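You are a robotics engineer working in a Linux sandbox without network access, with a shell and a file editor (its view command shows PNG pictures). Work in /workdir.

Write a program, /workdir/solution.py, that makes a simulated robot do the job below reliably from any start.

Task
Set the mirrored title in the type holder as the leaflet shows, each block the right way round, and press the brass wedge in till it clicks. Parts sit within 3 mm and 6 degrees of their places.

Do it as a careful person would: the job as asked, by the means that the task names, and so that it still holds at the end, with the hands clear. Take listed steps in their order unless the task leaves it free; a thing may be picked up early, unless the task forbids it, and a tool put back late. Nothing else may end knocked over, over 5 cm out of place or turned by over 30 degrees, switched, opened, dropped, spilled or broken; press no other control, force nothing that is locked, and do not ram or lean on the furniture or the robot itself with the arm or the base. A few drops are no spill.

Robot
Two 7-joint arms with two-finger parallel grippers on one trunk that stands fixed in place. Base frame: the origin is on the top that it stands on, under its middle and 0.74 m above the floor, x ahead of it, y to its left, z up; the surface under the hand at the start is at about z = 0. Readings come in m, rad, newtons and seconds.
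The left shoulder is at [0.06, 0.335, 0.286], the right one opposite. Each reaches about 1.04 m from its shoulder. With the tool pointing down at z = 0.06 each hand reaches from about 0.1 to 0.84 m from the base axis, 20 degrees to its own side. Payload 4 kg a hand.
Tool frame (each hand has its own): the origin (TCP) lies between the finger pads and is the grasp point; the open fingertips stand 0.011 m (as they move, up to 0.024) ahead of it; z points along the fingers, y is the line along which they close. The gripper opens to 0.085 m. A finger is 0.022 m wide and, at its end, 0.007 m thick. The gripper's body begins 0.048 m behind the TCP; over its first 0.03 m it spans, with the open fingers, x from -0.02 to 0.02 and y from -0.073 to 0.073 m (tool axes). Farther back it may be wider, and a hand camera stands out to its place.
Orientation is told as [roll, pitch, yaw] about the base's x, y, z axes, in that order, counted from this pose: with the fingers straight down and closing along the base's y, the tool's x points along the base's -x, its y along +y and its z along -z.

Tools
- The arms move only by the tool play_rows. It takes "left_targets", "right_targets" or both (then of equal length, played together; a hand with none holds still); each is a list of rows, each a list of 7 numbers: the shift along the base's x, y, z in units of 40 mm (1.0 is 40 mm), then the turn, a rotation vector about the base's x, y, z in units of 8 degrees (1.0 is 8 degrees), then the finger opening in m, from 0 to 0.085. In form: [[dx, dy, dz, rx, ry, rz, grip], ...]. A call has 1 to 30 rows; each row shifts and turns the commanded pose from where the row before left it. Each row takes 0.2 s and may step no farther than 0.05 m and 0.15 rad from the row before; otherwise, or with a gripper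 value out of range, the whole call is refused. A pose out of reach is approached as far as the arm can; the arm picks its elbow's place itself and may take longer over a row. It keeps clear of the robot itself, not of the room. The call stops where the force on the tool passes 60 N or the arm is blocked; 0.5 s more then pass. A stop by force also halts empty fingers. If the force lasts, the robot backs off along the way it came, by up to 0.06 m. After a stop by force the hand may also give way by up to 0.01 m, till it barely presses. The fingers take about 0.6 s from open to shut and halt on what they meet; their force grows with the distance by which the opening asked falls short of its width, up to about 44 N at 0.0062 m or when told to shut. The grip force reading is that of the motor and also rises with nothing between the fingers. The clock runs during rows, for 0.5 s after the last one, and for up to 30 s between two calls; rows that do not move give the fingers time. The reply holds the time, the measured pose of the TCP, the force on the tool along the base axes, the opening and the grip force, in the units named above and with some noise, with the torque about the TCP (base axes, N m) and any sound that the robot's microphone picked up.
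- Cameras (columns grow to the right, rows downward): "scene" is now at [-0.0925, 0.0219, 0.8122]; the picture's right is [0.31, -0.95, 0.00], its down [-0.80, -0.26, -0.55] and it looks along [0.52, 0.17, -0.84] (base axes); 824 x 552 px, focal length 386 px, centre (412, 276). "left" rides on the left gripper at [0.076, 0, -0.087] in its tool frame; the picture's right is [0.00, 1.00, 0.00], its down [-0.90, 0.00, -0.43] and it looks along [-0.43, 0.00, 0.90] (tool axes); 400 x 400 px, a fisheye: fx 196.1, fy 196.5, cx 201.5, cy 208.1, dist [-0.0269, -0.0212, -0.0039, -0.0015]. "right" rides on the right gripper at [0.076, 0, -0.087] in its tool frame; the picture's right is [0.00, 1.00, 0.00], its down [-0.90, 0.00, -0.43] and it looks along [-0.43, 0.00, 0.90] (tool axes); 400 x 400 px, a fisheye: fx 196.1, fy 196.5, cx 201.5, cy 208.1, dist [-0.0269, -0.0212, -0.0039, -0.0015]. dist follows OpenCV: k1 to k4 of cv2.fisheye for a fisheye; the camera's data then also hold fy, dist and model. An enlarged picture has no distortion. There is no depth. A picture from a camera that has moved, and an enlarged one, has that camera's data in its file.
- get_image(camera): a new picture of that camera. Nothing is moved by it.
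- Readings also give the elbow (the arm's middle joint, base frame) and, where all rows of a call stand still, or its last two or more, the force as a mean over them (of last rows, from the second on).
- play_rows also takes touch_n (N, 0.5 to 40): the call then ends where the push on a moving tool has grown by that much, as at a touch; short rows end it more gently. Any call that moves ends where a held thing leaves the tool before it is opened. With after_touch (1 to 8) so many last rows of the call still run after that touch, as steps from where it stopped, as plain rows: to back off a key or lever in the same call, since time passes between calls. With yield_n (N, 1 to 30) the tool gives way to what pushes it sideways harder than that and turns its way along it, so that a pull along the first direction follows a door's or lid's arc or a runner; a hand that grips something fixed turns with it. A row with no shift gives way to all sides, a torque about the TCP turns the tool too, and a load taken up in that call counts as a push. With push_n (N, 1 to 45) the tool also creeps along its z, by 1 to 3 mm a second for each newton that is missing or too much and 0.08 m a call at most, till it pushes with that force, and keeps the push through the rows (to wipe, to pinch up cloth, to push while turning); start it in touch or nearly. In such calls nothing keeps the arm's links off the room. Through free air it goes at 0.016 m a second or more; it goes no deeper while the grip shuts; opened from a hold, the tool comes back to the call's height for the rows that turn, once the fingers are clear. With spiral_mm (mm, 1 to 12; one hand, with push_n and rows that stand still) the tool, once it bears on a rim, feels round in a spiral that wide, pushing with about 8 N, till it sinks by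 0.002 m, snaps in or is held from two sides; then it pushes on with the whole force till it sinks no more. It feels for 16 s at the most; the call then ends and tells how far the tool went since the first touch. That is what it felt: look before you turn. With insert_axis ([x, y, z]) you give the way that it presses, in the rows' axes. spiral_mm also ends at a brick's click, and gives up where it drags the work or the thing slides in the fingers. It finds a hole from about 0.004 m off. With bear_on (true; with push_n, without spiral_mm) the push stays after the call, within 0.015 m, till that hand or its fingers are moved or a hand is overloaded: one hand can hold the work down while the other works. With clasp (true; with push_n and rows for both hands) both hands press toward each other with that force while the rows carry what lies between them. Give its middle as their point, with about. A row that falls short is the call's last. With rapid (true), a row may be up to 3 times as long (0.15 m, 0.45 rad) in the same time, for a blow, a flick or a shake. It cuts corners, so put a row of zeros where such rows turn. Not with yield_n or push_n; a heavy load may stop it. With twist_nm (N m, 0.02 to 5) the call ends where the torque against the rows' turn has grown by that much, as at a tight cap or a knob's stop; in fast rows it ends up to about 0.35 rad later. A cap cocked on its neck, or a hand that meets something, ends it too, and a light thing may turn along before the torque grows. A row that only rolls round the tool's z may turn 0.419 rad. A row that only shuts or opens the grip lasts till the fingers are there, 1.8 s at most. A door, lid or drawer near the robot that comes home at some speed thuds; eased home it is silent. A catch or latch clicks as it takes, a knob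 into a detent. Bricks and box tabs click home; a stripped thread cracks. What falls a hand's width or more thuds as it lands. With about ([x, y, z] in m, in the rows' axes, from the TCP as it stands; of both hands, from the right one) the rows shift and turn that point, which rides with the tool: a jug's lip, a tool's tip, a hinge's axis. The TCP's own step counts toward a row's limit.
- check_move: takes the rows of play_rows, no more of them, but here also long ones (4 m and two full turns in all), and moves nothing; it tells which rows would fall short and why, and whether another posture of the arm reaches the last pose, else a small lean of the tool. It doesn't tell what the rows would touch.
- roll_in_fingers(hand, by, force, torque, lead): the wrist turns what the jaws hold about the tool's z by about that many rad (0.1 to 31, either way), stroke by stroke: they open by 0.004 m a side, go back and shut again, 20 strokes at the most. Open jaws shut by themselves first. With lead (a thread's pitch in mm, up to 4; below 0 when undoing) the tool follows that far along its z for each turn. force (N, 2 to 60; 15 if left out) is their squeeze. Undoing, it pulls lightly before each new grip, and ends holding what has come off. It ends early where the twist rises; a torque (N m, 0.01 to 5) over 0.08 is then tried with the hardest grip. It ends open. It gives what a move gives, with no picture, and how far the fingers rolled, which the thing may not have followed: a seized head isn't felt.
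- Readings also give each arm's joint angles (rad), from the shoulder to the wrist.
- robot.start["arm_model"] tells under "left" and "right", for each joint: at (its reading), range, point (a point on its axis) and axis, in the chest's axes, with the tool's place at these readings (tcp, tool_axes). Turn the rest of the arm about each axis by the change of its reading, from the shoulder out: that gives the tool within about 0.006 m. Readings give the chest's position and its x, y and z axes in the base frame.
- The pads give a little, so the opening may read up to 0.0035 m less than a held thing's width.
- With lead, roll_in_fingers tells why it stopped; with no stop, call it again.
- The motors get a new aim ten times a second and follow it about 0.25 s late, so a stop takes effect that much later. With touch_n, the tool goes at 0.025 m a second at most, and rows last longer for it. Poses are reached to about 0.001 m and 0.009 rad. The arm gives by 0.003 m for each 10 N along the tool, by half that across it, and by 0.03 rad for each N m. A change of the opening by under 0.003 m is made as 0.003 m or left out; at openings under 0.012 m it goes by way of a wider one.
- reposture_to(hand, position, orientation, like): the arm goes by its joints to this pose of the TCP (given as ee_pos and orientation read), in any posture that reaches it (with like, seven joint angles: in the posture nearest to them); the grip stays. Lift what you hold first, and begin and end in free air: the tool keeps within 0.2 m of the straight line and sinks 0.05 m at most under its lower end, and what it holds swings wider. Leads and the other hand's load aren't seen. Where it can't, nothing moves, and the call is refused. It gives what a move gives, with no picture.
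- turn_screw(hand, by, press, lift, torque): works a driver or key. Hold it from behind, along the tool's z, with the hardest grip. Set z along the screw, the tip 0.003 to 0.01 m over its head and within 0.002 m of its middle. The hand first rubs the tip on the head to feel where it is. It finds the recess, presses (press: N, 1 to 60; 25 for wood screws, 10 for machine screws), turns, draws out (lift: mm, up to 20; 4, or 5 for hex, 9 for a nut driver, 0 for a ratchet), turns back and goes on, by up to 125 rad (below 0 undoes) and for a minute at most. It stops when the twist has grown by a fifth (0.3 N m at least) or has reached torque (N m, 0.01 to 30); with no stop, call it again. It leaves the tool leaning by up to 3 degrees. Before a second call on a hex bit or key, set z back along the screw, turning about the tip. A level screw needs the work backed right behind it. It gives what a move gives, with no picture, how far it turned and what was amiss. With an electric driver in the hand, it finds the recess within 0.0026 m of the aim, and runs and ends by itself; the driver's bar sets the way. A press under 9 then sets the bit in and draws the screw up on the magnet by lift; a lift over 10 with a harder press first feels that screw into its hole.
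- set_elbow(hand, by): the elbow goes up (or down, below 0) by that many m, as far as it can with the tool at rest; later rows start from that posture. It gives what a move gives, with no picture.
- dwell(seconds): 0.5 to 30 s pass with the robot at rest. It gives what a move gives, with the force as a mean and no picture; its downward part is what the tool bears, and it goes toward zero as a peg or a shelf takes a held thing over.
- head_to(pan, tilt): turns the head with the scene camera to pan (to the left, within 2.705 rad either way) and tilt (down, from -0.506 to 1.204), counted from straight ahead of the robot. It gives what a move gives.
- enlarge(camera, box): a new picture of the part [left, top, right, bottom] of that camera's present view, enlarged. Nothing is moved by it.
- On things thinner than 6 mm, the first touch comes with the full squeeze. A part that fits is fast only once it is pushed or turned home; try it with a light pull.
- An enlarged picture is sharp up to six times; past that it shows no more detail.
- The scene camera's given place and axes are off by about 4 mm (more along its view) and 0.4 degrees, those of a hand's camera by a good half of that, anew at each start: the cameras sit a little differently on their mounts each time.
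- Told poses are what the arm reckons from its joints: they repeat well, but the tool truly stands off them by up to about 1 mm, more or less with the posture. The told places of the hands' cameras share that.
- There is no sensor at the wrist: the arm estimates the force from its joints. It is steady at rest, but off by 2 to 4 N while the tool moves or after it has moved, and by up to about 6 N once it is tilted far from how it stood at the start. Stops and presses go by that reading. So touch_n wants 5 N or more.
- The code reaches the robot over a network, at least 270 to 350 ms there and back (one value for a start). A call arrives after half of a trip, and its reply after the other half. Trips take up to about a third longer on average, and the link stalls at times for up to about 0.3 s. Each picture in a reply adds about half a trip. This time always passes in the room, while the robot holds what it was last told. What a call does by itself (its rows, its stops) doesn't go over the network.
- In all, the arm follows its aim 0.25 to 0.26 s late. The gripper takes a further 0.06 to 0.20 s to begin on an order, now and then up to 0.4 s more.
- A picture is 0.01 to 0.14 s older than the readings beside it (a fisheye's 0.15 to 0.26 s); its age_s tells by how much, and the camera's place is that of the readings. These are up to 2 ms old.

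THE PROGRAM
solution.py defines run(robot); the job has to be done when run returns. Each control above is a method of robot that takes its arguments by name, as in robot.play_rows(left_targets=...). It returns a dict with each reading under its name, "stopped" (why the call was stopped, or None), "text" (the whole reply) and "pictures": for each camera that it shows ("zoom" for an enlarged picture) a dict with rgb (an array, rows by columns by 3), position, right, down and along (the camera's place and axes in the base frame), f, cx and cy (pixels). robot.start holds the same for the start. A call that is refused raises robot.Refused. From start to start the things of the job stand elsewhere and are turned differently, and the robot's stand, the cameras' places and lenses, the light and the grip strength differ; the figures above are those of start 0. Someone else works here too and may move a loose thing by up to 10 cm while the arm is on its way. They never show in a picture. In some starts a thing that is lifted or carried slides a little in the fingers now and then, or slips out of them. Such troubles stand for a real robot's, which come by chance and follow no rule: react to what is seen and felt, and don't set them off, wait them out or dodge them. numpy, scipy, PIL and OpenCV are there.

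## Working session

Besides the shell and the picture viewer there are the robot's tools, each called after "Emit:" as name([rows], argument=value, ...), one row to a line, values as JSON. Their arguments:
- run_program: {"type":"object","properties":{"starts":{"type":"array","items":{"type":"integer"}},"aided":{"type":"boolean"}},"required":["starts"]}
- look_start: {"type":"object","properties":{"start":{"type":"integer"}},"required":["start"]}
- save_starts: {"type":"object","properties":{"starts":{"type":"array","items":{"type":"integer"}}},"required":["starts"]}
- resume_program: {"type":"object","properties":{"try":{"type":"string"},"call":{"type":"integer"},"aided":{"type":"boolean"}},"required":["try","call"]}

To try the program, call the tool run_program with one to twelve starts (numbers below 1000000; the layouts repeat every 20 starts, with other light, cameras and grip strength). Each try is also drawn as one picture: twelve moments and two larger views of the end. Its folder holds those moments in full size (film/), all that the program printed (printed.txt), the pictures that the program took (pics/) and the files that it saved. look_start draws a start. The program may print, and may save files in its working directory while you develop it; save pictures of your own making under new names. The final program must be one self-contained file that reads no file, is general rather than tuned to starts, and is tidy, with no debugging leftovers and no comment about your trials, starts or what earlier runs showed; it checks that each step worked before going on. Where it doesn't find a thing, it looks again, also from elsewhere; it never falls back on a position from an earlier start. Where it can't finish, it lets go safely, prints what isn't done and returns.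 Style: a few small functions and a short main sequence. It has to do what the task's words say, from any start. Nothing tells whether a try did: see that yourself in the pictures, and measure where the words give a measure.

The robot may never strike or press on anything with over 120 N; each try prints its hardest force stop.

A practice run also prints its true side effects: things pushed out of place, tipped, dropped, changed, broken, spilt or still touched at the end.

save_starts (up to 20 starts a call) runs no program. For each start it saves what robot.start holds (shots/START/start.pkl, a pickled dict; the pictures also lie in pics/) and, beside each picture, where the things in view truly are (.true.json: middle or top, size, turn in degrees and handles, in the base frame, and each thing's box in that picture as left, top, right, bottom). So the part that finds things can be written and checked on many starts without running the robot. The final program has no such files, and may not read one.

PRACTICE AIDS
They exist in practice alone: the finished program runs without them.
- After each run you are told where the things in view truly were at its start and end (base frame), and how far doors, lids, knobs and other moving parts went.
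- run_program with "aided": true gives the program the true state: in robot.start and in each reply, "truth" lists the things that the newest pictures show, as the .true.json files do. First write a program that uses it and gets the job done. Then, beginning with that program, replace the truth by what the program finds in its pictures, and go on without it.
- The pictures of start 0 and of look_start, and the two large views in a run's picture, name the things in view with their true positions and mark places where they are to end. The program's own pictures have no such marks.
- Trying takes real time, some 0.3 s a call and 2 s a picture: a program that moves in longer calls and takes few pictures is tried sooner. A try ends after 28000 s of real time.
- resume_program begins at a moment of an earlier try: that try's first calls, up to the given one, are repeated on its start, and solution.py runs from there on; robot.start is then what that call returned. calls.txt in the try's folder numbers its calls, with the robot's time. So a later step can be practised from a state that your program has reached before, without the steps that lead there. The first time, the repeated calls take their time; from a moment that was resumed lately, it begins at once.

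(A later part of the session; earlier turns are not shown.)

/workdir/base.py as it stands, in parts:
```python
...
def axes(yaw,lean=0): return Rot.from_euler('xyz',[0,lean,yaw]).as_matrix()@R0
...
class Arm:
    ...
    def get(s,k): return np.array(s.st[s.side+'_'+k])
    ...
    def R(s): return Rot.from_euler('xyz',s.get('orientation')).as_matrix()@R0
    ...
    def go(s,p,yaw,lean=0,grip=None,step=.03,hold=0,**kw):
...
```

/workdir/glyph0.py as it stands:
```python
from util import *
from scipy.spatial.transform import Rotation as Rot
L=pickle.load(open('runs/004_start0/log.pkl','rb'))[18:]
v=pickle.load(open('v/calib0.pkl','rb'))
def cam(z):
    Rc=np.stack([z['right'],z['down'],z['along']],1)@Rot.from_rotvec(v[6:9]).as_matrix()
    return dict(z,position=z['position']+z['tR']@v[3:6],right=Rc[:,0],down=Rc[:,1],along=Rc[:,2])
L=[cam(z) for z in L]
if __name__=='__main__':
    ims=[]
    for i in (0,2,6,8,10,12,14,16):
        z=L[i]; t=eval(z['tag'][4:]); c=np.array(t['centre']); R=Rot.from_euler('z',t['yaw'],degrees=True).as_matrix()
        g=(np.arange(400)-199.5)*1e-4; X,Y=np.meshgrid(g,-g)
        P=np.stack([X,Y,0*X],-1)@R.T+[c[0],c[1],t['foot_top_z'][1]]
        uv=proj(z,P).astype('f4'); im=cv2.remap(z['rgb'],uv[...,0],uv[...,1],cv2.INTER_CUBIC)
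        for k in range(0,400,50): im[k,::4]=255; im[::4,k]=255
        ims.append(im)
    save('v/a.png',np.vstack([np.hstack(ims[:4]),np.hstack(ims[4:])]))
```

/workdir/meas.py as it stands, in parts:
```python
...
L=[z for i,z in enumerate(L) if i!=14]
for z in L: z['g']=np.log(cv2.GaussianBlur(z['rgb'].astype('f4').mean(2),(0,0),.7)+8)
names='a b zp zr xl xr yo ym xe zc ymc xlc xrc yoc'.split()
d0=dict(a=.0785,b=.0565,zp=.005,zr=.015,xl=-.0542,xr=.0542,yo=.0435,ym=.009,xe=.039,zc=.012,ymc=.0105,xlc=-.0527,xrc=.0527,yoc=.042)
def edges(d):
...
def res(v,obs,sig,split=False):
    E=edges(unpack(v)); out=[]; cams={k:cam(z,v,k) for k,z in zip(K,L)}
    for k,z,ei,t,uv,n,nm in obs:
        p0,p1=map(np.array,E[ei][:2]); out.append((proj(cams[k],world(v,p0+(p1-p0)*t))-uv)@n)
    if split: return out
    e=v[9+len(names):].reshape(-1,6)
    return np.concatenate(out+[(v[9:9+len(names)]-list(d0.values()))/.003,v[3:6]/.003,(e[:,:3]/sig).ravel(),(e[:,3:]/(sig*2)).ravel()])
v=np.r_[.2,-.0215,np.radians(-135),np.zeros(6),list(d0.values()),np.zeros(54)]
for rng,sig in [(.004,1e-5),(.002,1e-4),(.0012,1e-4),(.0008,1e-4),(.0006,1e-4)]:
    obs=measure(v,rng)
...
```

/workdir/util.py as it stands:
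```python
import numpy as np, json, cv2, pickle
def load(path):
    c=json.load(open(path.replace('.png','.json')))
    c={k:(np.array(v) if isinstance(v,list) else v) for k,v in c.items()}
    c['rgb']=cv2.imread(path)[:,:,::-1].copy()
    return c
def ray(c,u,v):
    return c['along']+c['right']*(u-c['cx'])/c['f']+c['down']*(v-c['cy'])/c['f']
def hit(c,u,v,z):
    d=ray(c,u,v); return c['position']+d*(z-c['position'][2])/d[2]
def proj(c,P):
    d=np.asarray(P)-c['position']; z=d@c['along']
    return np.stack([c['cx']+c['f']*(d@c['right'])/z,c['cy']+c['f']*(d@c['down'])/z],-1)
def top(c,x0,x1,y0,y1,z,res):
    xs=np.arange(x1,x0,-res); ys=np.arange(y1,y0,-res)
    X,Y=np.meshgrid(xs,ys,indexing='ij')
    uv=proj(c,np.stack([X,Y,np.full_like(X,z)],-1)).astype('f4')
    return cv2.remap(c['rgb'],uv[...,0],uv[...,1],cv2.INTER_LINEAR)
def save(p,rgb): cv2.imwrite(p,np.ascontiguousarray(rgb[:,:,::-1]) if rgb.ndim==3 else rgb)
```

View /workdir/v/a.png

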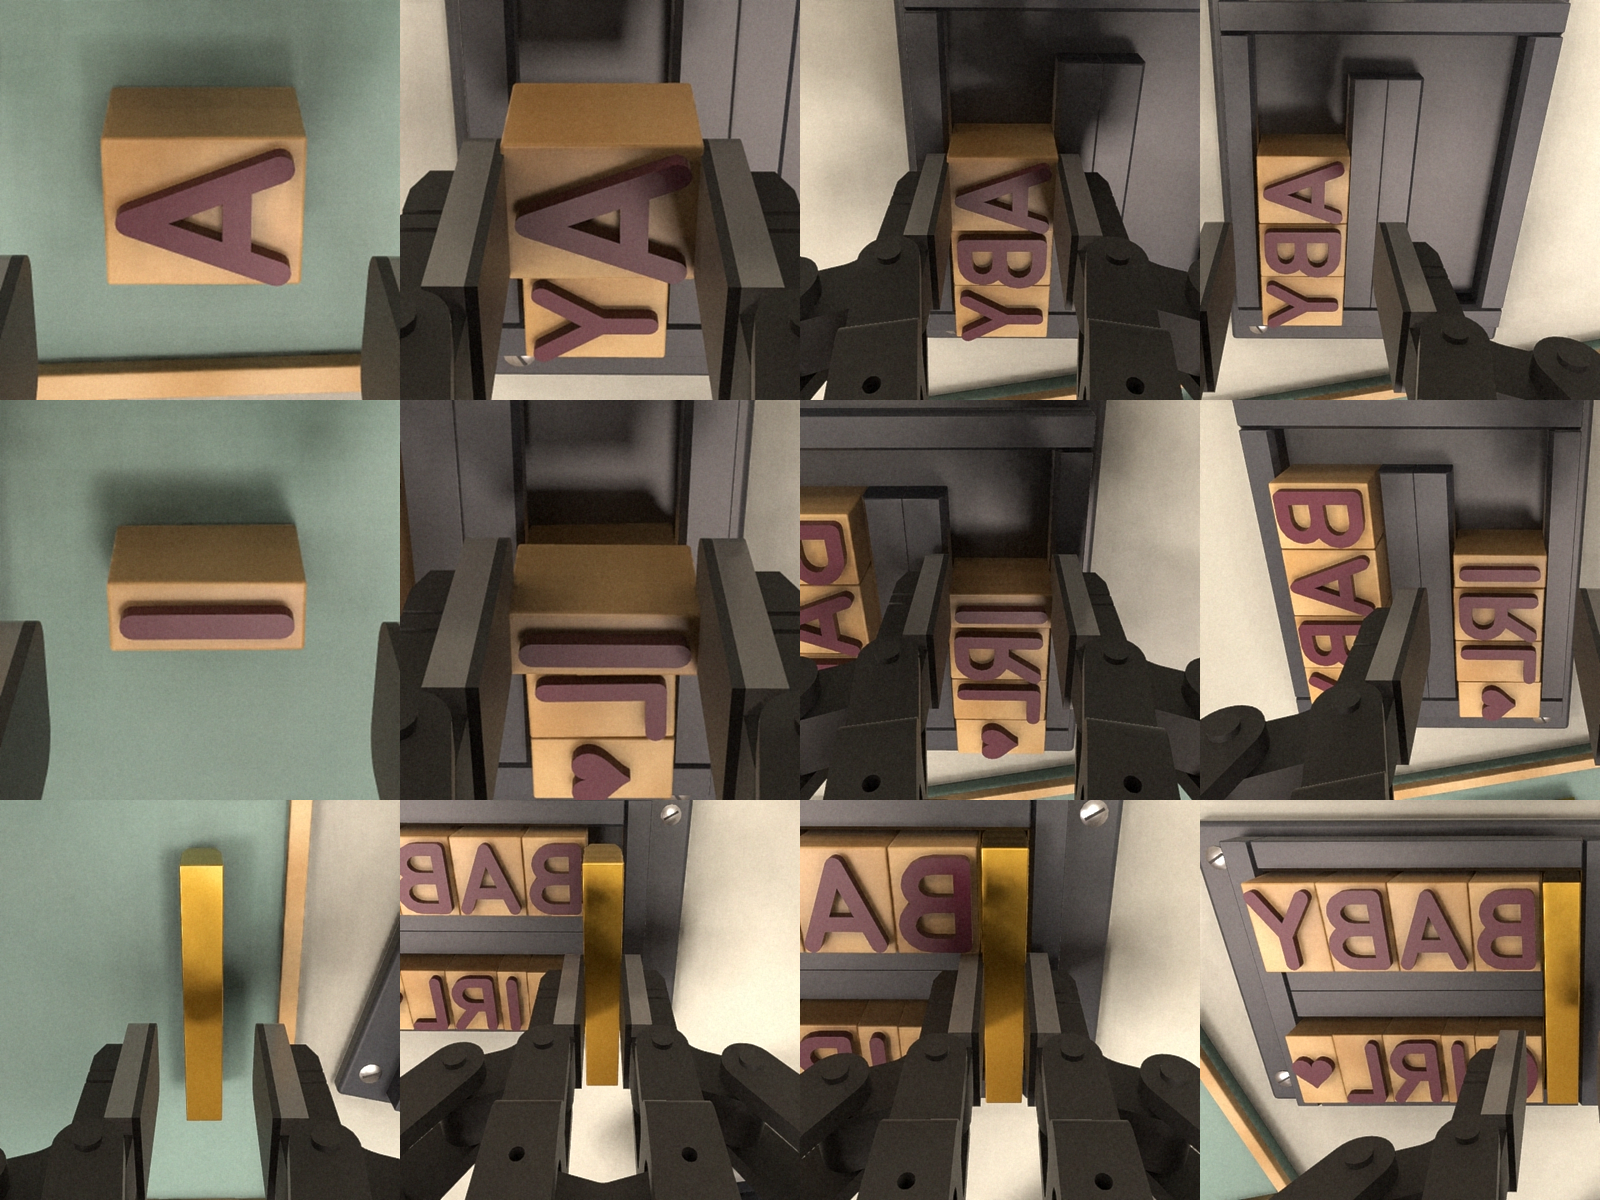

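View /workdir/runs/005_start0/film.png

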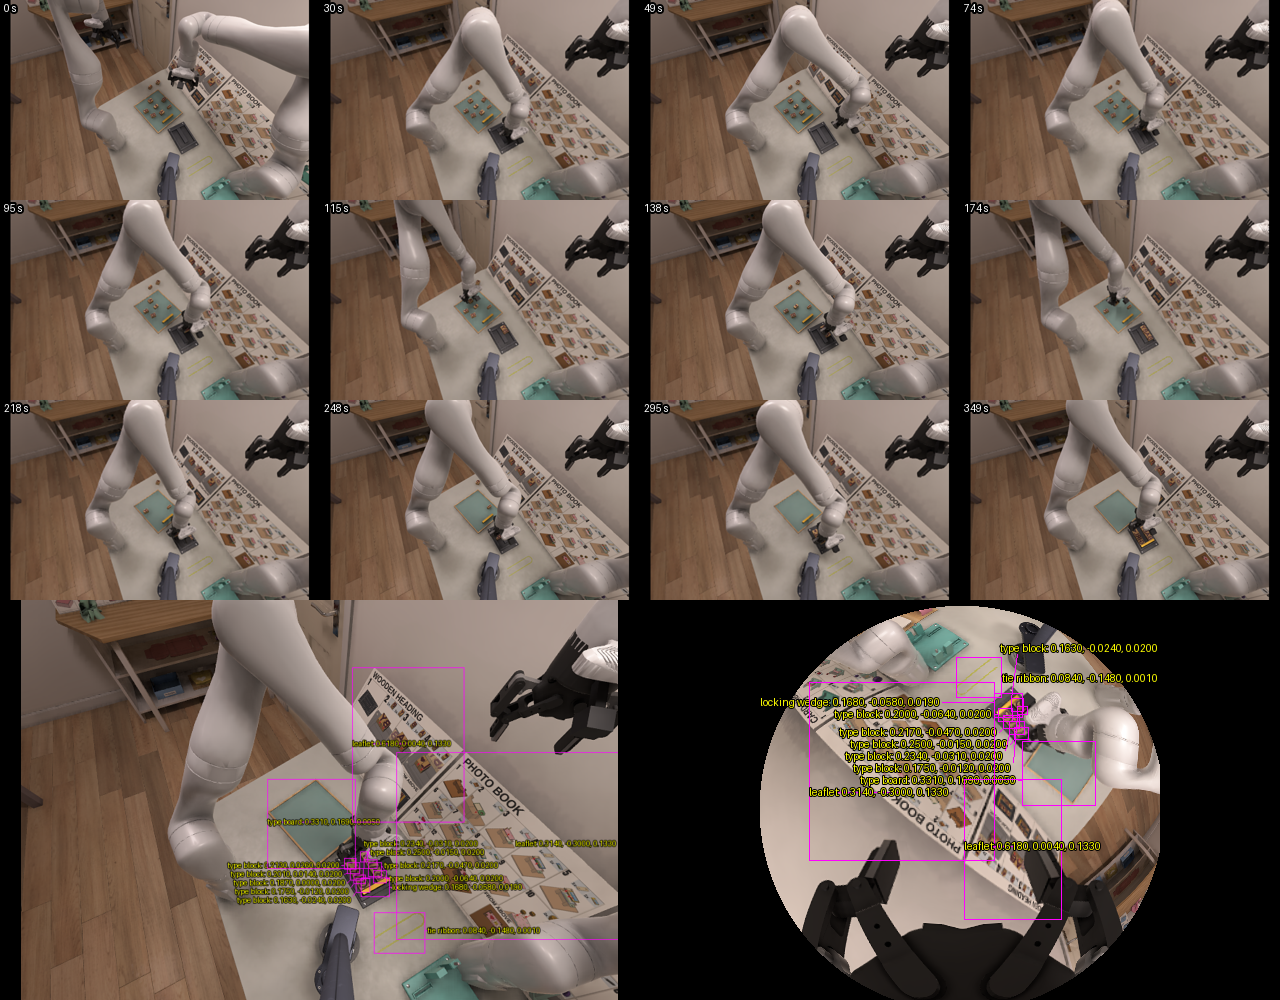

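```bash
cd /workdir; awk '/===== 9 /,/DOWN/' runs/005_start0/printed.txt | cut -c1-230; python -c "
from util import *
L=pickle.load(open('runs/005_start0/log.pkl','rb'))
ims=[cv2.resize(L[36]['rgb'][30:130,150:250],None,fx=5,fy=5,interpolation=cv2.INTER_CUBIC),cv2.resize(L[37]['rgb'][20:120,150:250],None,fx=5,fy=5,interpolation=cv2.INTER_CUBIC),cv2.resize(L[40]['rgb'],(500,500),interpolation=cv2.INTER_CUBIC)]
save('v/a.png',np.hstack(ims))
"
```

```text
===== 9 {'name': 'locking wedge', 'centre': [0.282, 0.089, 0.017], 'size': [0.012, 0.084, 0.021], 'yaw': -122.0, 'tilt': 0, 'foot_top_z': [0.006, 0.027]}
left t 314.8 p [0.2818 0.0882 0.0752] o [ 4.000e-03 -2.000e-03  2.579e+00] q [ 0.808  0.454 -0.016  2.211  0.005  0.476 -0.265] F [-0.6 -1.5 -0.4] op 0.024 0.0 None [] 0.9
   err [-0.2 -0.8  0.2] [-0.13  0.22 -0.23]
left t 317.3 p [0.2812 0.0895 0.0424] o [-0.009 -0.004  2.58 ] q [ 8.310e-01  5.430e-01  2.000e-03  2.238e+00  1.900e-02  3.670e-01
 -2.860e-01] F [-0.4  1.2  1.3] op 0.024 0.0 None [] 0.5
   err [-0.8  0.5 -0.1] [ 0.56 -0.08 -0.18]
left t 319.1 p [0.2826 0.0887 0.0425] o [0.007 0.004 2.588] q [ 0.803  0.541 -0.017  2.243  0.007  0.351 -0.271] F [ 1.3  0.6 -0.4] op 0.0116 28.8 None [] 0.5
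   err [ 0.6 -0.3  0. ] [-0.46  0.02  0.28]
left t 320.7 p [0.2812 0.0889 0.0806] o [-5.000e-03  2.000e-03  2.579e+00] q [ 0.826  0.438 -0.007  2.21   0.017  0.494 -0.284] F [ 0.6  0.7 -1.8] op 0.0116 29.7 None [] 0.5
   err [-0.8 -0.1  0.6] [ 0.18 -0.25 -0.23]
left t 324.0 p [ 0.1685 -0.0566  0.0741] o [ 0.    -0.004  2.358] q [ 1.255  0.562 -0.052  1.974  0.047  0.609 -0.555] F [ 0.8  1.4 -2. ] op 0.0116 28.9 None [] 1.1
   err [ 0.3  0.2 -0.9] [0.16 0.16 0.2 ]
left t 326.1 p [ 0.1684 -0.0566  0.067 ] o [ 0.000e+00 -2.000e-03  2.349e+00] q [ 1.255  0.578 -0.054  1.981  0.051  0.586 -0.55 ] F [ 0.9  0.3 -0.8] op 0.0116 29.1 None [] 0.6
   err [0.2 0.2 0. ] [ 0.08  0.08 -0.31]
left t 329.6 p [ 0.1678 -0.0569  0.0459] o [0.004 0.006 2.358] q [ 1.262  0.621 -0.047  2.004  0.052  0.511 -0.562] F [-1.3  0.9  1. ] op 0.0116 29.2 stopped in row 13 (left hand): the force on the tool changed by as much as was a
   err [-0.4 -0.1  7.9] [-0.41 -0.08  0.2 ]
time_s: 329.6
left_ee_pos: [0.1678, -0.0569, 0.0459]
left_orientation: [0.004, 0.006, 2.358]
left_wr
DOWN [ 0.1678 -0.0569  0.0459] [-1.2  0.9  0.8]
```

View /workdir/v/a.png

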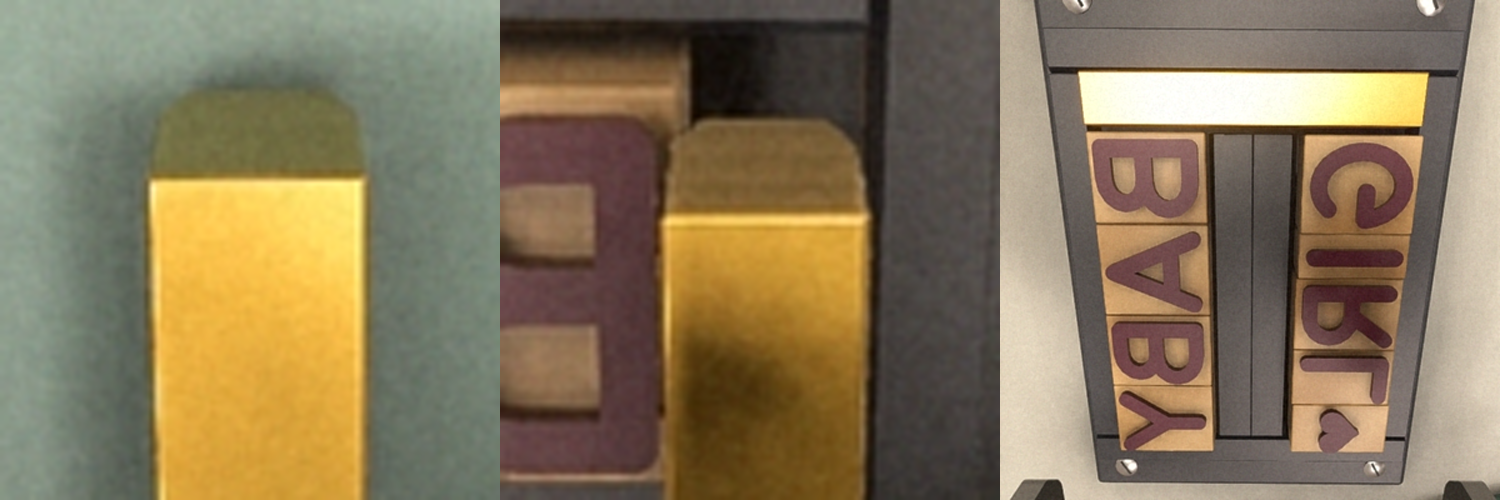

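```bash
cd /workdir; cat base.py > solution.py; cat >> solution.py <<'E'
def rows_to(arm,goals,step=.045):
    p0=arm.p; Rc=arm.R; _,l0,y0=arm.get('orientation'); rows=[]; pc=p0
    for p,yaw,lean in goals:
        p=np.array(p); d=p-arm.sh.tolist().__add__([0]); d0=p0-arm.sh.tolist().__add__([0])
        a0,a1=np.arctan2(d0[1],d0[0]),np.arctan2(d[1],d[0]); r0,r1=np.hypot(*d0[:2]),np.hypot(*d[:2])
        dy=(yaw-a1)%(2*np.pi)-(y0-a0)%(2*np.pi)+a1-a0
        n=int(max(1,np.ceil(np.linalg.norm(p-p0)/.15),np.ceil(abs(dy)/1.)))
        for k in range(1,n+1):
            t=k/n; a=a0+(a1-a0)*t; r=r0+(r1-r0)*t
            pn=np.array([arm.sh[0]+r*np.cos(a),arm.sh[1]+r*np.sin(a),p0[2]+(p[2]-p0[2])*t]); Rn=axes(y0+dy*t,l0+(lean-l0)*t)
            rows.append([float(x) for x in [*((pn-pc)/.04),*(Rot.from_matrix(Rn@Rc.T).as_rotvec()/np.radians(8)),.045]]); pc,Rc=pn,Rn
        p0,y0,l0=p,y0+dy,lean
    return rows
def run(robot):
    st=dict(robot.start); L=Arm(robot,'left',st); R=Arm(robot,'right',st)
    L.go([.06,.68,.3],np.radians(200))
    robot.get_image(camera='scene'); robot.get_image(camera='left')
    R.go([.3,.1,.15],np.radians(-90))
    c=R.p.copy()
    for d in [[0,0,0],[0,0,0],[10,0,0],[.3,0,0],[.3,0,0],[.3,0,0],[.3,0,0],[0,.5,0],[0,.5,0],[0,.5,0],[-.5,0,0],[-.5,0,0],[0,0,-30],[30,0,0],[-30,0,0],[0,30,0],[0,-30,0],[0,0,30],[0,0,0],[0,0,-2],[0,0,-2]]:
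        d=np.array(d)*1e-3; c=c+d
        r=robot.play_rows(right_targets=[[*map(float,d/.04),0,0,0,.04]]+[[0,0,0,0,0,0,.04]]); st.update(r)
        print(d*1e3,np.round((R.p-c)*1e3,1),R.get('orientation'))
    for k in range(6):
        r=robot.play_rows(right_targets=[[0,0,0,0,0,.15/8,.04]]+[[0,0,0,0,0,0,.04]]); st.update(r)
        print('yaw',np.round((R.p-c)*1e3,1),R.get('orientation'))
    for nm,p,yaw,lean in [('B',(.175,.352),89,0),('B',(.175,.352),-91,0),('R',(.174,.41),92,0),('R',(.174,.41),-88,8),('R',(.174,.41),-88,14),('L15',(.16,.40),-80,8),('L15',(.16,.40),-80,20),('Y',(.239,.353),-86,0)]:
        t=time.time()
        r=robot.check_move(right_targets=rows_to(R,[((*p,.08),np.radians(yaw),np.radians(lean)),((*p,.04),np.radians(yaw),np.radians(lean))]))
        print(nm,yaw,lean,round(time.time()-t,1),{k:v for k,v in r.items() if k!='truth'})
    R.go([.3025,-.19,.5],0)
    for nm,p,yaw,lean in [('L15',(.16,.40),10,28),('L15',(.16,.40),190,-28),('L15',(.16,.40),100,35),('A',(.237,.469),89,8),('A',(.237,.469),89,0),('H',(.217,.407),195,-18),('L',(.15,.597),-90,0)]:
        t=time.time()
        r=robot.check_move(left_targets=rows_to(L,[((*p,.08),np.radians(yaw),np.radians(lean)),((*p,.04),np.radians(yaw),np.radians(lean))]))
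        print(nm,yaw,lean,round(time.time()-t,1),{k:v for k,v in r.items() if k!='truth'})
E
```

```text
(no output)
```

Emit:
run_program(starts=[12])

```text
start 12: the program ran to its end; ended at 53 s after 47 calls; force stops 0; side effects: none; picture: runs/006_start12/film.png
truly, at the start (base frame, m): type block middle [0.239, 0.353, 0.018], turned 94.0 degrees; type block middle [0.302, 0.412, 0.018], turned -93.0 degrees; type block middle [0.237, 0.469, 0.018], turned -91.0 degrees; type block middle [0.175, 0.352, 0.018], turned -91.0 degrees; type block middle [0.217, 0.407, 0.018], turned 15.0 degrees; type block middle [0.15, 0.597, 0.012], turned -90.0 degrees; type block middle [0.174, 0.41, 0.018], turned 92.0 degrees; type block middle [0.317, 0.324, 0.018], turned 145.0 degrees; type block middle [0.379, 0.418, 0.012], turned 86.0 degrees; locking wedge middle [0.24, 0.297, 0.017], turned -89.0 degrees; leaflet middle [0.534, 0.49, 0.133], turned -90.0 degrees; leaflet middle [0.534, 0.06, 0.133], turned -90.0 degrees; tie ribbon middle [0.264, 0.005, 0.001]; type board middle [0.238, 0.391, 0.005], turned -89.0 degrees
truly, at the end (base frame, m): type block middle [0.239, 0.353, 0.018], turned 94.0 degrees; type block middle [0.302, 0.412, 0.018], turned -93.0 degrees; type block middle [0.237, 0.469, 0.018], turned -91.0 degrees; type block middle [0.175, 0.352, 0.018], turned -91.0 degrees; type block middle [0.217, 0.407, 0.018], turned 15.0 degrees; type block middle [0.15, 0.597, 0.012], turned -90.0 degrees; type block middle [0.174, 0.41, 0.018], turned 92.0 degrees; type block middle [0.317, 0.324, 0.018], turned 145.0 degrees; type block middle [0.379, 0.418, 0.012], turned 86.0 degrees; locking wedge middle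 [0.24, 0.297, 0.017], turned -89.0 degrees; type board middle [0.238, 0.391, 0.005], turned -89.0 degrees
here; it does with the tool turned by [0.262, 0.017, 0.0] rad about the base axes)', 'pictures': {}}
R -88 8 0.1 {'stopped': None, 'text': 'every row is in reach', 'every row is in reach': '', 'pictures': {}}
R -88 14 0.2 {'stopped': None, 'text': 'every row is in reach', 'every row is in reach': '', 'pictures': {}}
L15 -80 8 0.3 {'stopped': None, 'text': "right hand would fall short: row 3, 4 (row 3: the arm would meet the robot's body; short by 0.034 m and 0.017 rad; no clear posture reaches the last pose from here; it does with the tool turned by [0.157, 0.209, 0.035] rad about the base axes)", 'right hand would fall short': "row 3, 4 (row 3: the arm would meet the robot's body; short by 0.034 m and 0.017 rad; no clear posture reaches the last pose from here; it does with the tool turned by [0.157, 0.209, 0.035] rad about the base axes)", 'pictures': {}}
L15 -80 20 0.3 {'stopped': None, 'text': "right hand would fall short: row 3, 4 (row 3: the arm would meet the robot's body; short by 0.034 m and 0.035 rad; no clear posture reaches the last pose from here; it does with the tool turned by [-0.035, 0.244, 0.087] rad about the base axes)", 'right hand would fall short': "row 3, 4 (row 3: the arm would meet the robot's body; short by 0.034 m and 0.035 rad; no clear posture reaches the last pose from here; it does with the tool turned by [-0.035, 0.244, 0.087] rad about the base axes)", 'pictures': {}}
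Y -86 0 0.1 {'stopped': None, 'text': 'every row is in reach', 'every row is in reach': '', 'pictures': {}}
right t 50.7 p [ 0.3027 -0.1907  0.5002] o [0.007 0.    0.003] q [ 0.913 -0.058  0.367  1.288  0.016  1.904  2.604] F [-0.1  1.3  0.6] op 0.0846 0.1 None [] 1.0
   err [ 0.2 -0.7  0.2] [0.4  0.   0.17]
L15 10 28 0.3 {'stopped': None, 'text': 'every row is in reach', 'every row is in reach': '', 'pictures': {}}
L15 190 -28 0.1 {'stopped': None, 'text': 'every row is in reach', 'every row is in reach': '', 'pictures': {}}
L15 100 35 0.2 {'stopped': None, 'text': 'every row is in reach', 'every row is in reach': '', 'pictures': {}}
A 89 8 0.1 {'stopped': None, 'text': 'every row is in reach', 'every row is in reach': '', 'pictures': {}}
A 89 0 0.3 {'stopped': None, 'text': 'every row is in reach', 'every row is in reach': '', 'pictures': {}}
H 195 -18 0.2 {'stopped': None, 'text': 'every row is in reach', 'every row is in reach': '', 'pictures': {}}
L -90 0 0.1 {'stopped': None, 'text': 'every row is in reach', 'every row is in reach': '', 'pictures': {}}
```

```bash
cd /workdir; head -42 runs/006_start12/printed.txt | cut -c1-330; python -c "
from util import *
a=cv2.imread('runs/006_start12/pics/001_scene.png'); b=cv2.imread('runs/006_start12/pics/002_left.png')
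cv2.imwrite('v/a.png',np.hstack([a,cv2.resize(b,(552,552))]))
"
```

```text
left t 5.1 p [0.061  0.6791 0.2986] o [ 2.000e-03  2.000e-03 -2.793e+00] q [-1.223  0.117  0.398  1.77  -0.051  1.265  1.285] F [ 0.7 -1.  -2.5] op 0.085 0.0 None [] 1.2
   err [ 1.  -0.9 -1.4] [-0.07 -0.15 -0.03]
right t 9.6 p [0.3002 0.0993 0.1505] o [ 0.    -0.004 -1.567] q [ 1.321  0.606  0.414  1.592 -0.272  1.005  0.747] F [ 0.2  0.9 -0.3] op 0.085 0.2 None [] 0.9
   err [ 0.2 -0.7  0.5] [-0.23 -0.    0.22]
[0. 0. 0.] [ 0.1 -0.3  0.2] [ 0.    -0.004 -1.566]
[0. 0. 0.] [ 0.1 -0.3  0.2] [ 0.    -0.004 -1.566]
[10.  0.  0.] [-0.2  0.6 -0.7] [ 0.    -0.004 -1.566]
[0.3 0.  0. ] [-0.6  0.6 -0.5] [ 0.    -0.002 -1.566]
[0.3 0.  0. ] [-0.9  0.6 -0.6] [ 0.    -0.004 -1.566]
[0.3 0.  0. ] [ 0.3  0.  -0.5] [ 0.    -0.004 -1.566]
[0.3 0.  0. ] [-0.   0.  -0.5] [ 0.    -0.004 -1.566]
[0.  0.5 0. ] [-0.6  0.7 -0.6] [ 0.    -0.004 -1.566]
[0.  0.5 0. ] [ 0.2  0.4 -0.4] [ 0.    -0.004 -1.567]
[0.  0.5 0. ] [-0.1 -0.1 -0.2] [ 0.    -0.004 -1.566]
[-0.5  0.   0. ] [-0.1  0.6 -0.1] [ 0.    -0.002 -1.566]
[-0.5  0.   0. ] [ 0.3  0.7 -0.3] [ 0.    -0.004 -1.566]
[  0.   0. -30.] [0.2 0.3 0.1] [ 0.    -0.004 -1.567]
[30.  0.  0.] [-0.1 -0.3 -0.2] [ 0.    -0.004 -1.567]
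[-30.   0.   0.] [0.4 0.3 0.1] [ 0.002 -0.002 -1.566]
[ 0. 30.  0.] [-0.4 -0.1 -0.7] [ 0.    -0.004 -1.566]
[  0. -30.   0.] [-0.4  0.5  0.5] [ 0.    -0.002 -1.566]
[ 0.  0. 30.] [-0.1  0.1  0. ] [ 0.    -0.002 -1.566]
[0. 0. 0.] [-0.   0.  -0.3] [ 0.    -0.004 -1.566]
[ 0.  0. -2.] [-0.2  0.3 -0.2] [ 0.    -0.004 -1.566]
[ 0.  0. -2.] [-0.1  0.2 -0.5] [ 0.    -0.004 -1.566]
yaw [-0.1  0.3 -0.3] [ 0.    -0.004 -1.566]
yaw [-0.1  0.3 -0.3] [ 0.    -0.004 -1.566]
yaw [-0.1  0.3 -0.3] [ 0.    -0.004 -1.566]
yaw [-0.1  0.3 -0.3] [ 0.    -0.002 -1.557]
yaw [-0.1  0.3 -0.4] [ 0.    -0.004 -1.557]
yaw [-0.1  0.3 -0.3] [ 0.    -0.004 -1.557]
B 89 0 0.4 {'stopped': None, 'text': "right hand would fall short: row 4, 5 (row 4: the arm would meet the robot's body; short by 0.018 m and 0.192 rad; no clear posture reaches the last pose from here; it does with the tool turned by [0.192, 0.175, 0.0] rad about the base axes)", 'right hand would fall short': "row 4, 5 (row 4:
B -91 0 0.4 {'stopped': None, 'text': "right hand would fall short: row 2, 3 (row 2: the arm would meet the robot's body; short by 0.019 m and 0.0 rad; no clear posture reaches the last pose from here; it does with the tool turned by [0.192, 0.175, 0.0] rad about the base axes)", 'right hand would fall short': "row 2, 3 (row 2: 
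R 92 0 0.4 {'stopped': None, 'text': 'right hand would fall short: row 4, 5 (row 4: joint 4 at its end (1 is at the shoulder); short by 0.03 m and 0.244 rad; no clear posture reaches the last pose from here; it does with the tool turned by [0.262, 0.017, 0.0] rad about the base axes)', 'right hand would fall short': 'row 4, 5 (r
R -88 8 0.1 {'stopped': None, 'text': 'every row is in reach', 'every row is in reach': '', 'pictures': {}}
R -88 14 0.2 {'stopped': None, 'text': 'every row is in reach', 'every row is in reach': '', 'pictures': {}}
L15 -80 8 0.3 {'stopped': None, 'text': "right hand would fall short: row 3, 4 (row 3: the arm would meet the robot's body; short by 0.034 m and 0.017 rad; no clear posture reaches the last pose from here; it does with the tool turned by [0.157, 0.209, 0.035] rad about the base axes)", 'right hand would fall short': "row 3, 4 (r
L15 -80 20 0.3 {'stopped': None, 'text': "right hand would fall short: row 3, 4 (row 3: the arm would meet the robot's body; short by 0.034 m and 0.035 rad; no clear posture reaches the last pose from here; it does with the tool turned by [-0.035, 0.244, 0.087] rad about the base axes)", 'right hand would fall short': "row 3, 4 
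Y -86 0 0.1 {'stopped': None, 'text': 'every row is in reach', 'every row is in reach': '', 'pictures': {}}
right t 50.7 p [ 0.3027 -0.1907  0.5002] o [0.007 0.    0.003] q [ 0.913 -0.058  0.367  1.288  0.016  1.904  2.604] F [-0.1  1.3  0.6] op 0.0846 0.1 None [] 1.0
   err [ 0.2 -0.7  0.2] [0.4  0.   0.17]
L15 10 28 0.3 {'stopped': None, 'text': 'every row is in reach', 'every row is in reach': '', 'pictures': {}}[ WARN:0@0.014] global loadsave.cpp:275 findDecoder imread_('runs/006_start12/pics/001_scene.png'): can't open/read file: check file path/integrity
[ WARN:0@0.014] global loadsave.cpp:275 findDecoder imread_('runs/006_start12/pics/002_left.png'): can't open/read file: check file path/integrity
Traceback (most recent call last):
  File "<string>", line 4, in <module>
    cv2.imwrite('v/a.png',np.hstack([a,cv2.resize(b,(552,552))]))
                                       ~~~~~~~~~~^^^^^^^^^^^^^
cv2.error: OpenCV(4.12.0) /io/opencv/modules/imgproc/src/resize.cpp:4208: error: (-215:Assertion failed) !ssize.empty() in function 'resize'
```

View /workdir/v/a.png

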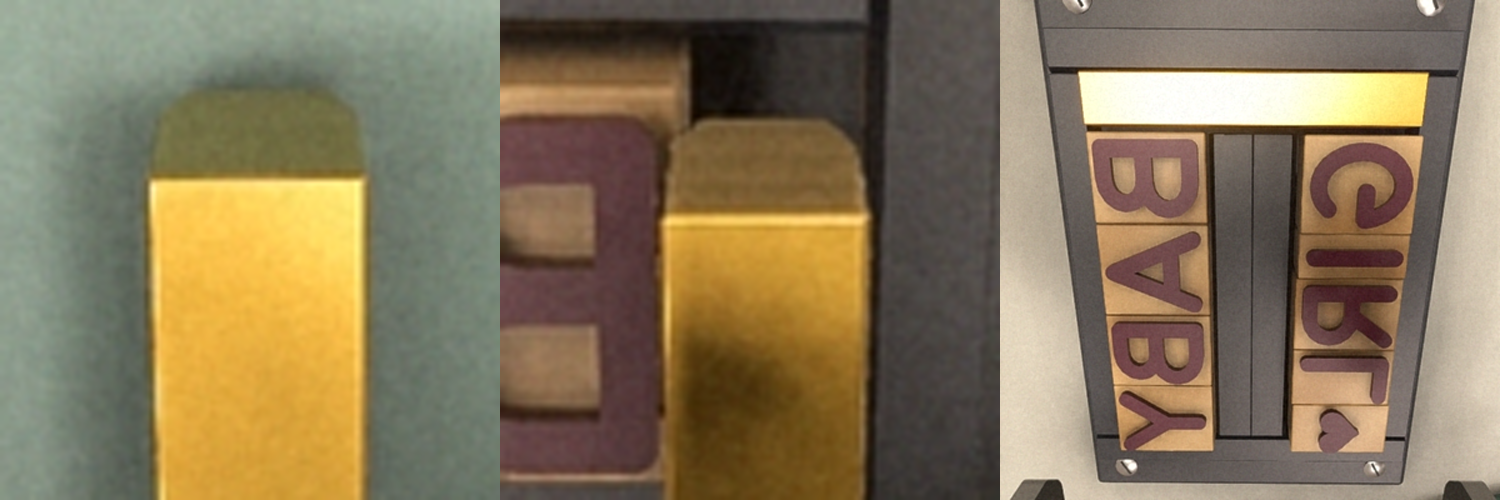

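```bash
cd /workdir; sed -e "s/z\['g'\]=np.log(cv2.GaussianBlur(z\['rgb'\].astype('f4').mean(2),(0,0),.7)+8)/z['g']=cv2.GaussianBlur(z['rgb'].astype('f4').mean(2),(0,0),.7)\/70/" -e "s/zp=.005,zr=.015/zp=.0075,zr=.018/; s/zc=.012,ymc=.0105/zc=.015,ymc=.012/; s/yo=.0435,ym=.009/yo=.0443,ym=.0105/; s/a=.0785,b=.0565/a=.0796,b=.0576/; s/yoc=.042/yoc=.0428/" -e "s/v\[3:6\]\/.003,/v[3:6]\/.005,[(v[12]-.018)\/1e-6],/" -e "s/v=np.r_\[.2,-.0215,np.radians(-135),np.zeros(6)/v=np.r_[.2008,-.0243,np.radians(-135.1),0,0,-.0025,0,0,0/" -e "s/(.004,1e-5),(.002,1e-4),//" meas.py > meas2.py; python meas2.py | cut -c1-330
cat > glyph1.py <<'E'
from glyph0 import *
from scipy.optimize import least_squares
from scipy.ndimage import map_coordinates
L2=[cam(z) for z in pickle.load(open('runs/005_start0/log.pkl','rb'))]
def arc(cx,cy,rx,ry,a0,a1,n=14):
    t=np.radians(np.linspace(a0,a1,n)); return list(zip(cx+rx*np.cos(t),cy+ry*np.sin(t)))
def sdf(strokes,Q):
    d=np.full(len(Q),1e9)
    for s in strokes:
        s=np.array(s,float)
        for a,b in zip(s[:-1],s[1:]):
            t=np.clip((Q-a)@(b-a)/max((b-a)@(b-a),1e-9),0,1); d=np.minimum(d,np.linalg.norm(Q-a-t[:,None]*(b-a),axis=1))
    return d
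G={
'Y':(23,lambda h,a,j:[[(-a,h),(0,j),(a,h)],[(0,j),(0,-h)]],[11,7.9,-.7]),
'B':(22,lambda h,s,m,c1,r1,c2,r2:[[(s,m),*arc(c1,(h+m)/2,r1,(h-m)/2,270,90),(s,h),(s,-h),*arc(c2,(m-h)/2,r2,(h+m)/2,270,90),(s,m)]],[11,7.3,.7,0,5.8,0,7]),
'A':(25,lambda h,a,b,c:[[(-a,-h),(0,h),(a,-h)],[(-b,c),(b,c)]],[11,8.8,5.5,-4]),
'L':(18,lambda h,a,b:[[(a,h),(a,-h),(b,-h)]],[11,5.2,-5.2]),
'R':(21,lambda h,s,m,c,r,p,q:[[(s,m),*arc(c,(h+m)/2,r,(h-m)/2,270,90),(s,h),(s,-h)],[(p,m),(q,-h)]],[11,6.7,-.8,0,6.2,.3,-6.7]),
'I':(12,lambda h:[[(0,h),(0,-h)]],[11]),
'G':(24,lambda h,a,t0,t1,e:[[*arc(0,0,a,h,t0*10,t1*10,30),(e,h*np.sin(np.radians(t1*10)))]],[11,8.1,13.1,-17.2,-1.5]),
}
def edge(z,P,N,ch,rng):
    uv=proj(z,P); n=proj(z,P+N*1e-4)-uv; sc=np.linalg.norm(n,axis=1).mean()*1e4; n/=np.linalg.norm(n,axis=1)[:,None]
    return uv,n
views={'Y':(L[0],L[1]),'B':(L[6],L[7]),'A':(L2[8],),'H':(L[8],L[9]),'L':(L[10],L[11]),'R':(L[12],L[13]),'I':(L[14],L[15]),'G':(L[16],L[17])}
ims=[]
for nm,vs in views.items():
    z=vs[0]; t=eval(z['tag'][4:]); c=np.array(t['centre']); R=Rot.from_euler('z',t['yaw'],degrees=True).as_matrix(); ztop=t['foot_top_z'][1]
    g=(np.arange(400)-199.5)*1e-4; X,Y=np.meshgrid(g,-g)
    def rect(z,h):
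        uv=proj(z,np.stack([X,Y,0*X],-1)@R.T+[c[0],c[1],h]).astype('f4'); return cv2.remap(z['rgb'],uv[...,0],uv[...,1],cv2.INTER_CUBIC)
    # body top: box from the R-B channel in the straight-down view
    im=rect(z,ztop-.0025).astype('f4'); w=cv2.GaussianBlur(im[...,0]-im[...,2],(0,0),1.5)
    def pk(p,s,lo,hi):
        d=s*np.gradient(p); j=lo+d[lo:hi].argmax(); return j+.5*(d[j-1]-d[j+1])/(d[j-1]-2*d[j]+d[j+1])
    hw=int(t['size'][0]*5000)
    px=w[70:330].mean(0); py=w[:,200-hw+15:200+hw-15].mean(1)
    x0,x1=pk(px,1,200-hw-14,200-hw+14),pk(px,-1,200+hw-14,200+hw+14); y0,y1=pk(py,1,30,70),pk(py,-1,330,370)
    cx,cy=((x0+x1)/2-199.5)/10,-((y0+y1)/2-199.5)/10
    print(nm,'face',round((x1-x0)/10,2),round((y1-y0)/10,2),'centre',round(cx,2),round(cy,2))
    im=rect(z,ztop); f=cv2.GaussianBlur(im.astype('f4'),(0,0),1.2)+5; gch=f[...,1]-f[...,2]*1.0
    m=np.log(f[...,0]*f[...,2]/f[...,1]**2); mask=(m>(np.percentile(m,97)+np.median(m))/2-.03).astype('u1')
    cs=[k[:,0] for k in cv2.findContours(mask,cv2.RETR_LIST,cv2.CHAIN_APPROX_NONE)[0] if len(k)>60]
    Q=(np.vstack(cs)-199.5)*[.1,-.1]-[cx,cy]
    if nm in G:
        _,fn,p0=G[nm]
        def r(p):
            a=p[3]; Rq=np.array([[np.cos(a),np.sin(a)],[-np.sin(a),np.cos(a)]])
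            return np.r_[sdf(fn(*p[4:]),(Q-p[1:3])@Rq.T)-p[0],p[1]*(30 if nm in 'BLRG' else 1),a*10]
        s=least_squares(r,[2.2,0,0,0,*p0],loss='soft_l1',f_scale=.1); print('   r,dx,dy,a',np.round(s.x[:4],2),np.round(s.x[4:],2),'rms',np.round(np.median(abs(s.fun)),2))
    else:
        print(np.round((cv2.approxPolyDP(cs[0][:,None],1.5,True)[:,0]-199.5)*[.1,-.1]-[cx,cy],1).tolist())
    if len(vs)>1:
        # height of glyph top and body top from the far edges seen in both views
        for lab,chn,h in(('glyph',0,ztop),('body',1,ztop-.0025)):
            e=[]
            for z in vs:
                f=cv2.GaussianBlur(rect(z,h).astype('f4'),(0,0),1.2)+5
                side=np.sign((vs[1]['position']-c)@R[:,0])
                if chn==0: p=np.log(f[...,0]*f[...,2]/f[...,1]**2).max(0)
                else: p=(f[...,0]-f[...,2])[np.r_[56:62,338:344]].mean(0)
                e.append(pk(p,side,*( (200-hw-20,200-hw+45) if side>0 else (200+hw-45,200+hw+20))))
            d=vs[1]['position']-c; sl=abs(d@R[:,0])/(vs[1]['position'][2]-h)
            print('   ',lab,'height over foot',round((h-t['foot_top_z'][0])*1e3+(e[0]-e[1])*side/10/sl,2))
E
python glyph1.py
```

```text
[200.8  -24.34] -135.07252580290805 [ 0.29 -0.38 -2.7 ] [ 0.18  0.05 -0.2 ] {'a': 79.88, 'b': 57.83, 'zp': 6.8, 'zr': 18.0, 'xl': -54.43, 'xr': 54.46, 'yo': 44.47, 'ym': 10.54, 'xe': 39.29, 'zc': 15.0, 'ymc': 12.0, 'xlc': -52.7, 'xrc': 52.7, 'yoc': 42.8} 0.11262765069610134
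[200.79 -24.32] -135.10926501936612 [ 0.37 -0.34 -2.52] [ 0.14  0.04 -0.18] {'a': 79.78, 'b': 57.75, 'zp': 6.9, 'zr': 18.0, 'xl': -54.36, 'xr': 54.43, 'yo': 44.44, 'ym': 10.53, 'xe': 39.29, 'zc': 16.09, 'ymc': 11.97, 'xlc': -52.43, 'xrc': 52.61, 'yoc': 42.93} 0.14400509339924006
[200.79 -24.32] -135.1221619487978 [ 0.35 -0.33 -2.57] [ 0.15  0.03 -0.17] {'a': 79.8, 'b': 57.77, 'zp': 6.9, 'zr': 18.0, 'xl': -54.37, 'xr': 54.45, 'yo': 44.45, 'ym': 10.53, 'xe': 39.31, 'zc': 16.11, 'ymc': 11.98, 'xlc': -52.45, 'xrc': 52.62, 'yoc': 42.95} 0.19552050371999988
[[ 0.16 -0.    0.04  0.   -0.05 -0.02]
 [-0.12  0.14 -0.02  0.01  0.02  0.02]
 [ 0.01 -0.04 -0.04 -0.03 -0.02  0.  ]
 [ 0.02 -0.21  0.01 -0.04 -0.02  0.02]
 [-0.05  0.02  0.   -0.    0.03 -0.  ]
 [-0.01  0.07 -0.03  0.03 -0.01 -0.01]
 [-0.08  0.02 -0.    0.    0.02 -0.02]
 [ 0.04 -0.01  0.   -0.01 -0.02  0.01]
 [ 0.04 -0.04  0.06 -0.04 -0.02  0.  ]]
a 277 0.19
b 147 0.11
xl 361 0.22
xr 329 0.04
yo 479 0.03
ym 544 0.12
xe 32 0.25
ymc 314 0.24
xlc 272 0.49
xrc 244 0.25
yoc 31 0.02
ymf 65 0.44
Y face 22.95 29.94 centre -0.21 0.04
   r,dx,dy,a [ 2.15 -0.08  0.02  0.01] [10.91  7.7  -1.12] rms 0.03
    glyph height over foot 22.81
    body height over foot 20.0
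B face 21.91 29.87 centre 0.16 -0.82
   r,dx,dy,a [ 2.14  0.   -0.01  0.01] [10.95  7.2   0.66  0.3   6.05 -0.68  6.52] rms 0.04
    glyph height over foot 23.21
    body height over foot 20.1
A face 25.0 29.91 centre 0.38 -0.23
   r,dx,dy,a [2.6  0.19 0.17 0.01] [10.72  8.66  5.56 -4.66] rms 0.11
H face 16.99 29.94 centre -0.27 -1.05
[[5.1, 6.2], [3.8, 6.6], [2.1, 6.3], [1.1, 5.7], [-0.1, 4.3], [-1.9, 6.1], [-3.6, 6.5], [-4.9, 6.3], [-6.1, 5.6], [-7.0, 4.5], [-7.3, 3.7], [-7.2, 1.7], [-6.1, -0.3], [-2.0, -3.9], [-0.6, -5.5], [0.1, -5.8], [5.5, -0.6], [7.0, 1.6], [7.2, 2.6], [7.0, 4.2], [6.3, 5.3]]
    glyph height over foot 22.92
    body height over foot 19.88
L face 17.97 29.94 centre -0.21 -0.51
   r,dx,dy,a [ 2.08  0.   -0.01  0.01] [10.97  5.22 -5.26] rms 0.03
    glyph height over foot 23.72
    body height over foot 20.75
R face 20.93 29.87 centre -0.46 -0.74
   r,dx,dy,a [ 2.15 -0.    0.    0.  ] [10.92  6.69 -0.88 -0.22  5.81  0.63 -6.77] rms 0.03
    glyph height over foot 23.44
    body height over foot 20.4
I face 11.97 29.89 centre -0.25 -1.02
   r,dx,dy,a [2.16 0.06 0.01 0.  ] [10.9] rms 0.03
    glyph height over foot 23.18
    body height over foot 20.39
G face 23.92 29.88 centre -0.41 0.91
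   r,dx,dy,a [ 2.08 -0.04 -0.02 -0.  ] [ 10.96   8.23  13.17 -17.18  -1.38] rms 0.03
    glyph height over foot 22.74
    body height over foot 19.97
```

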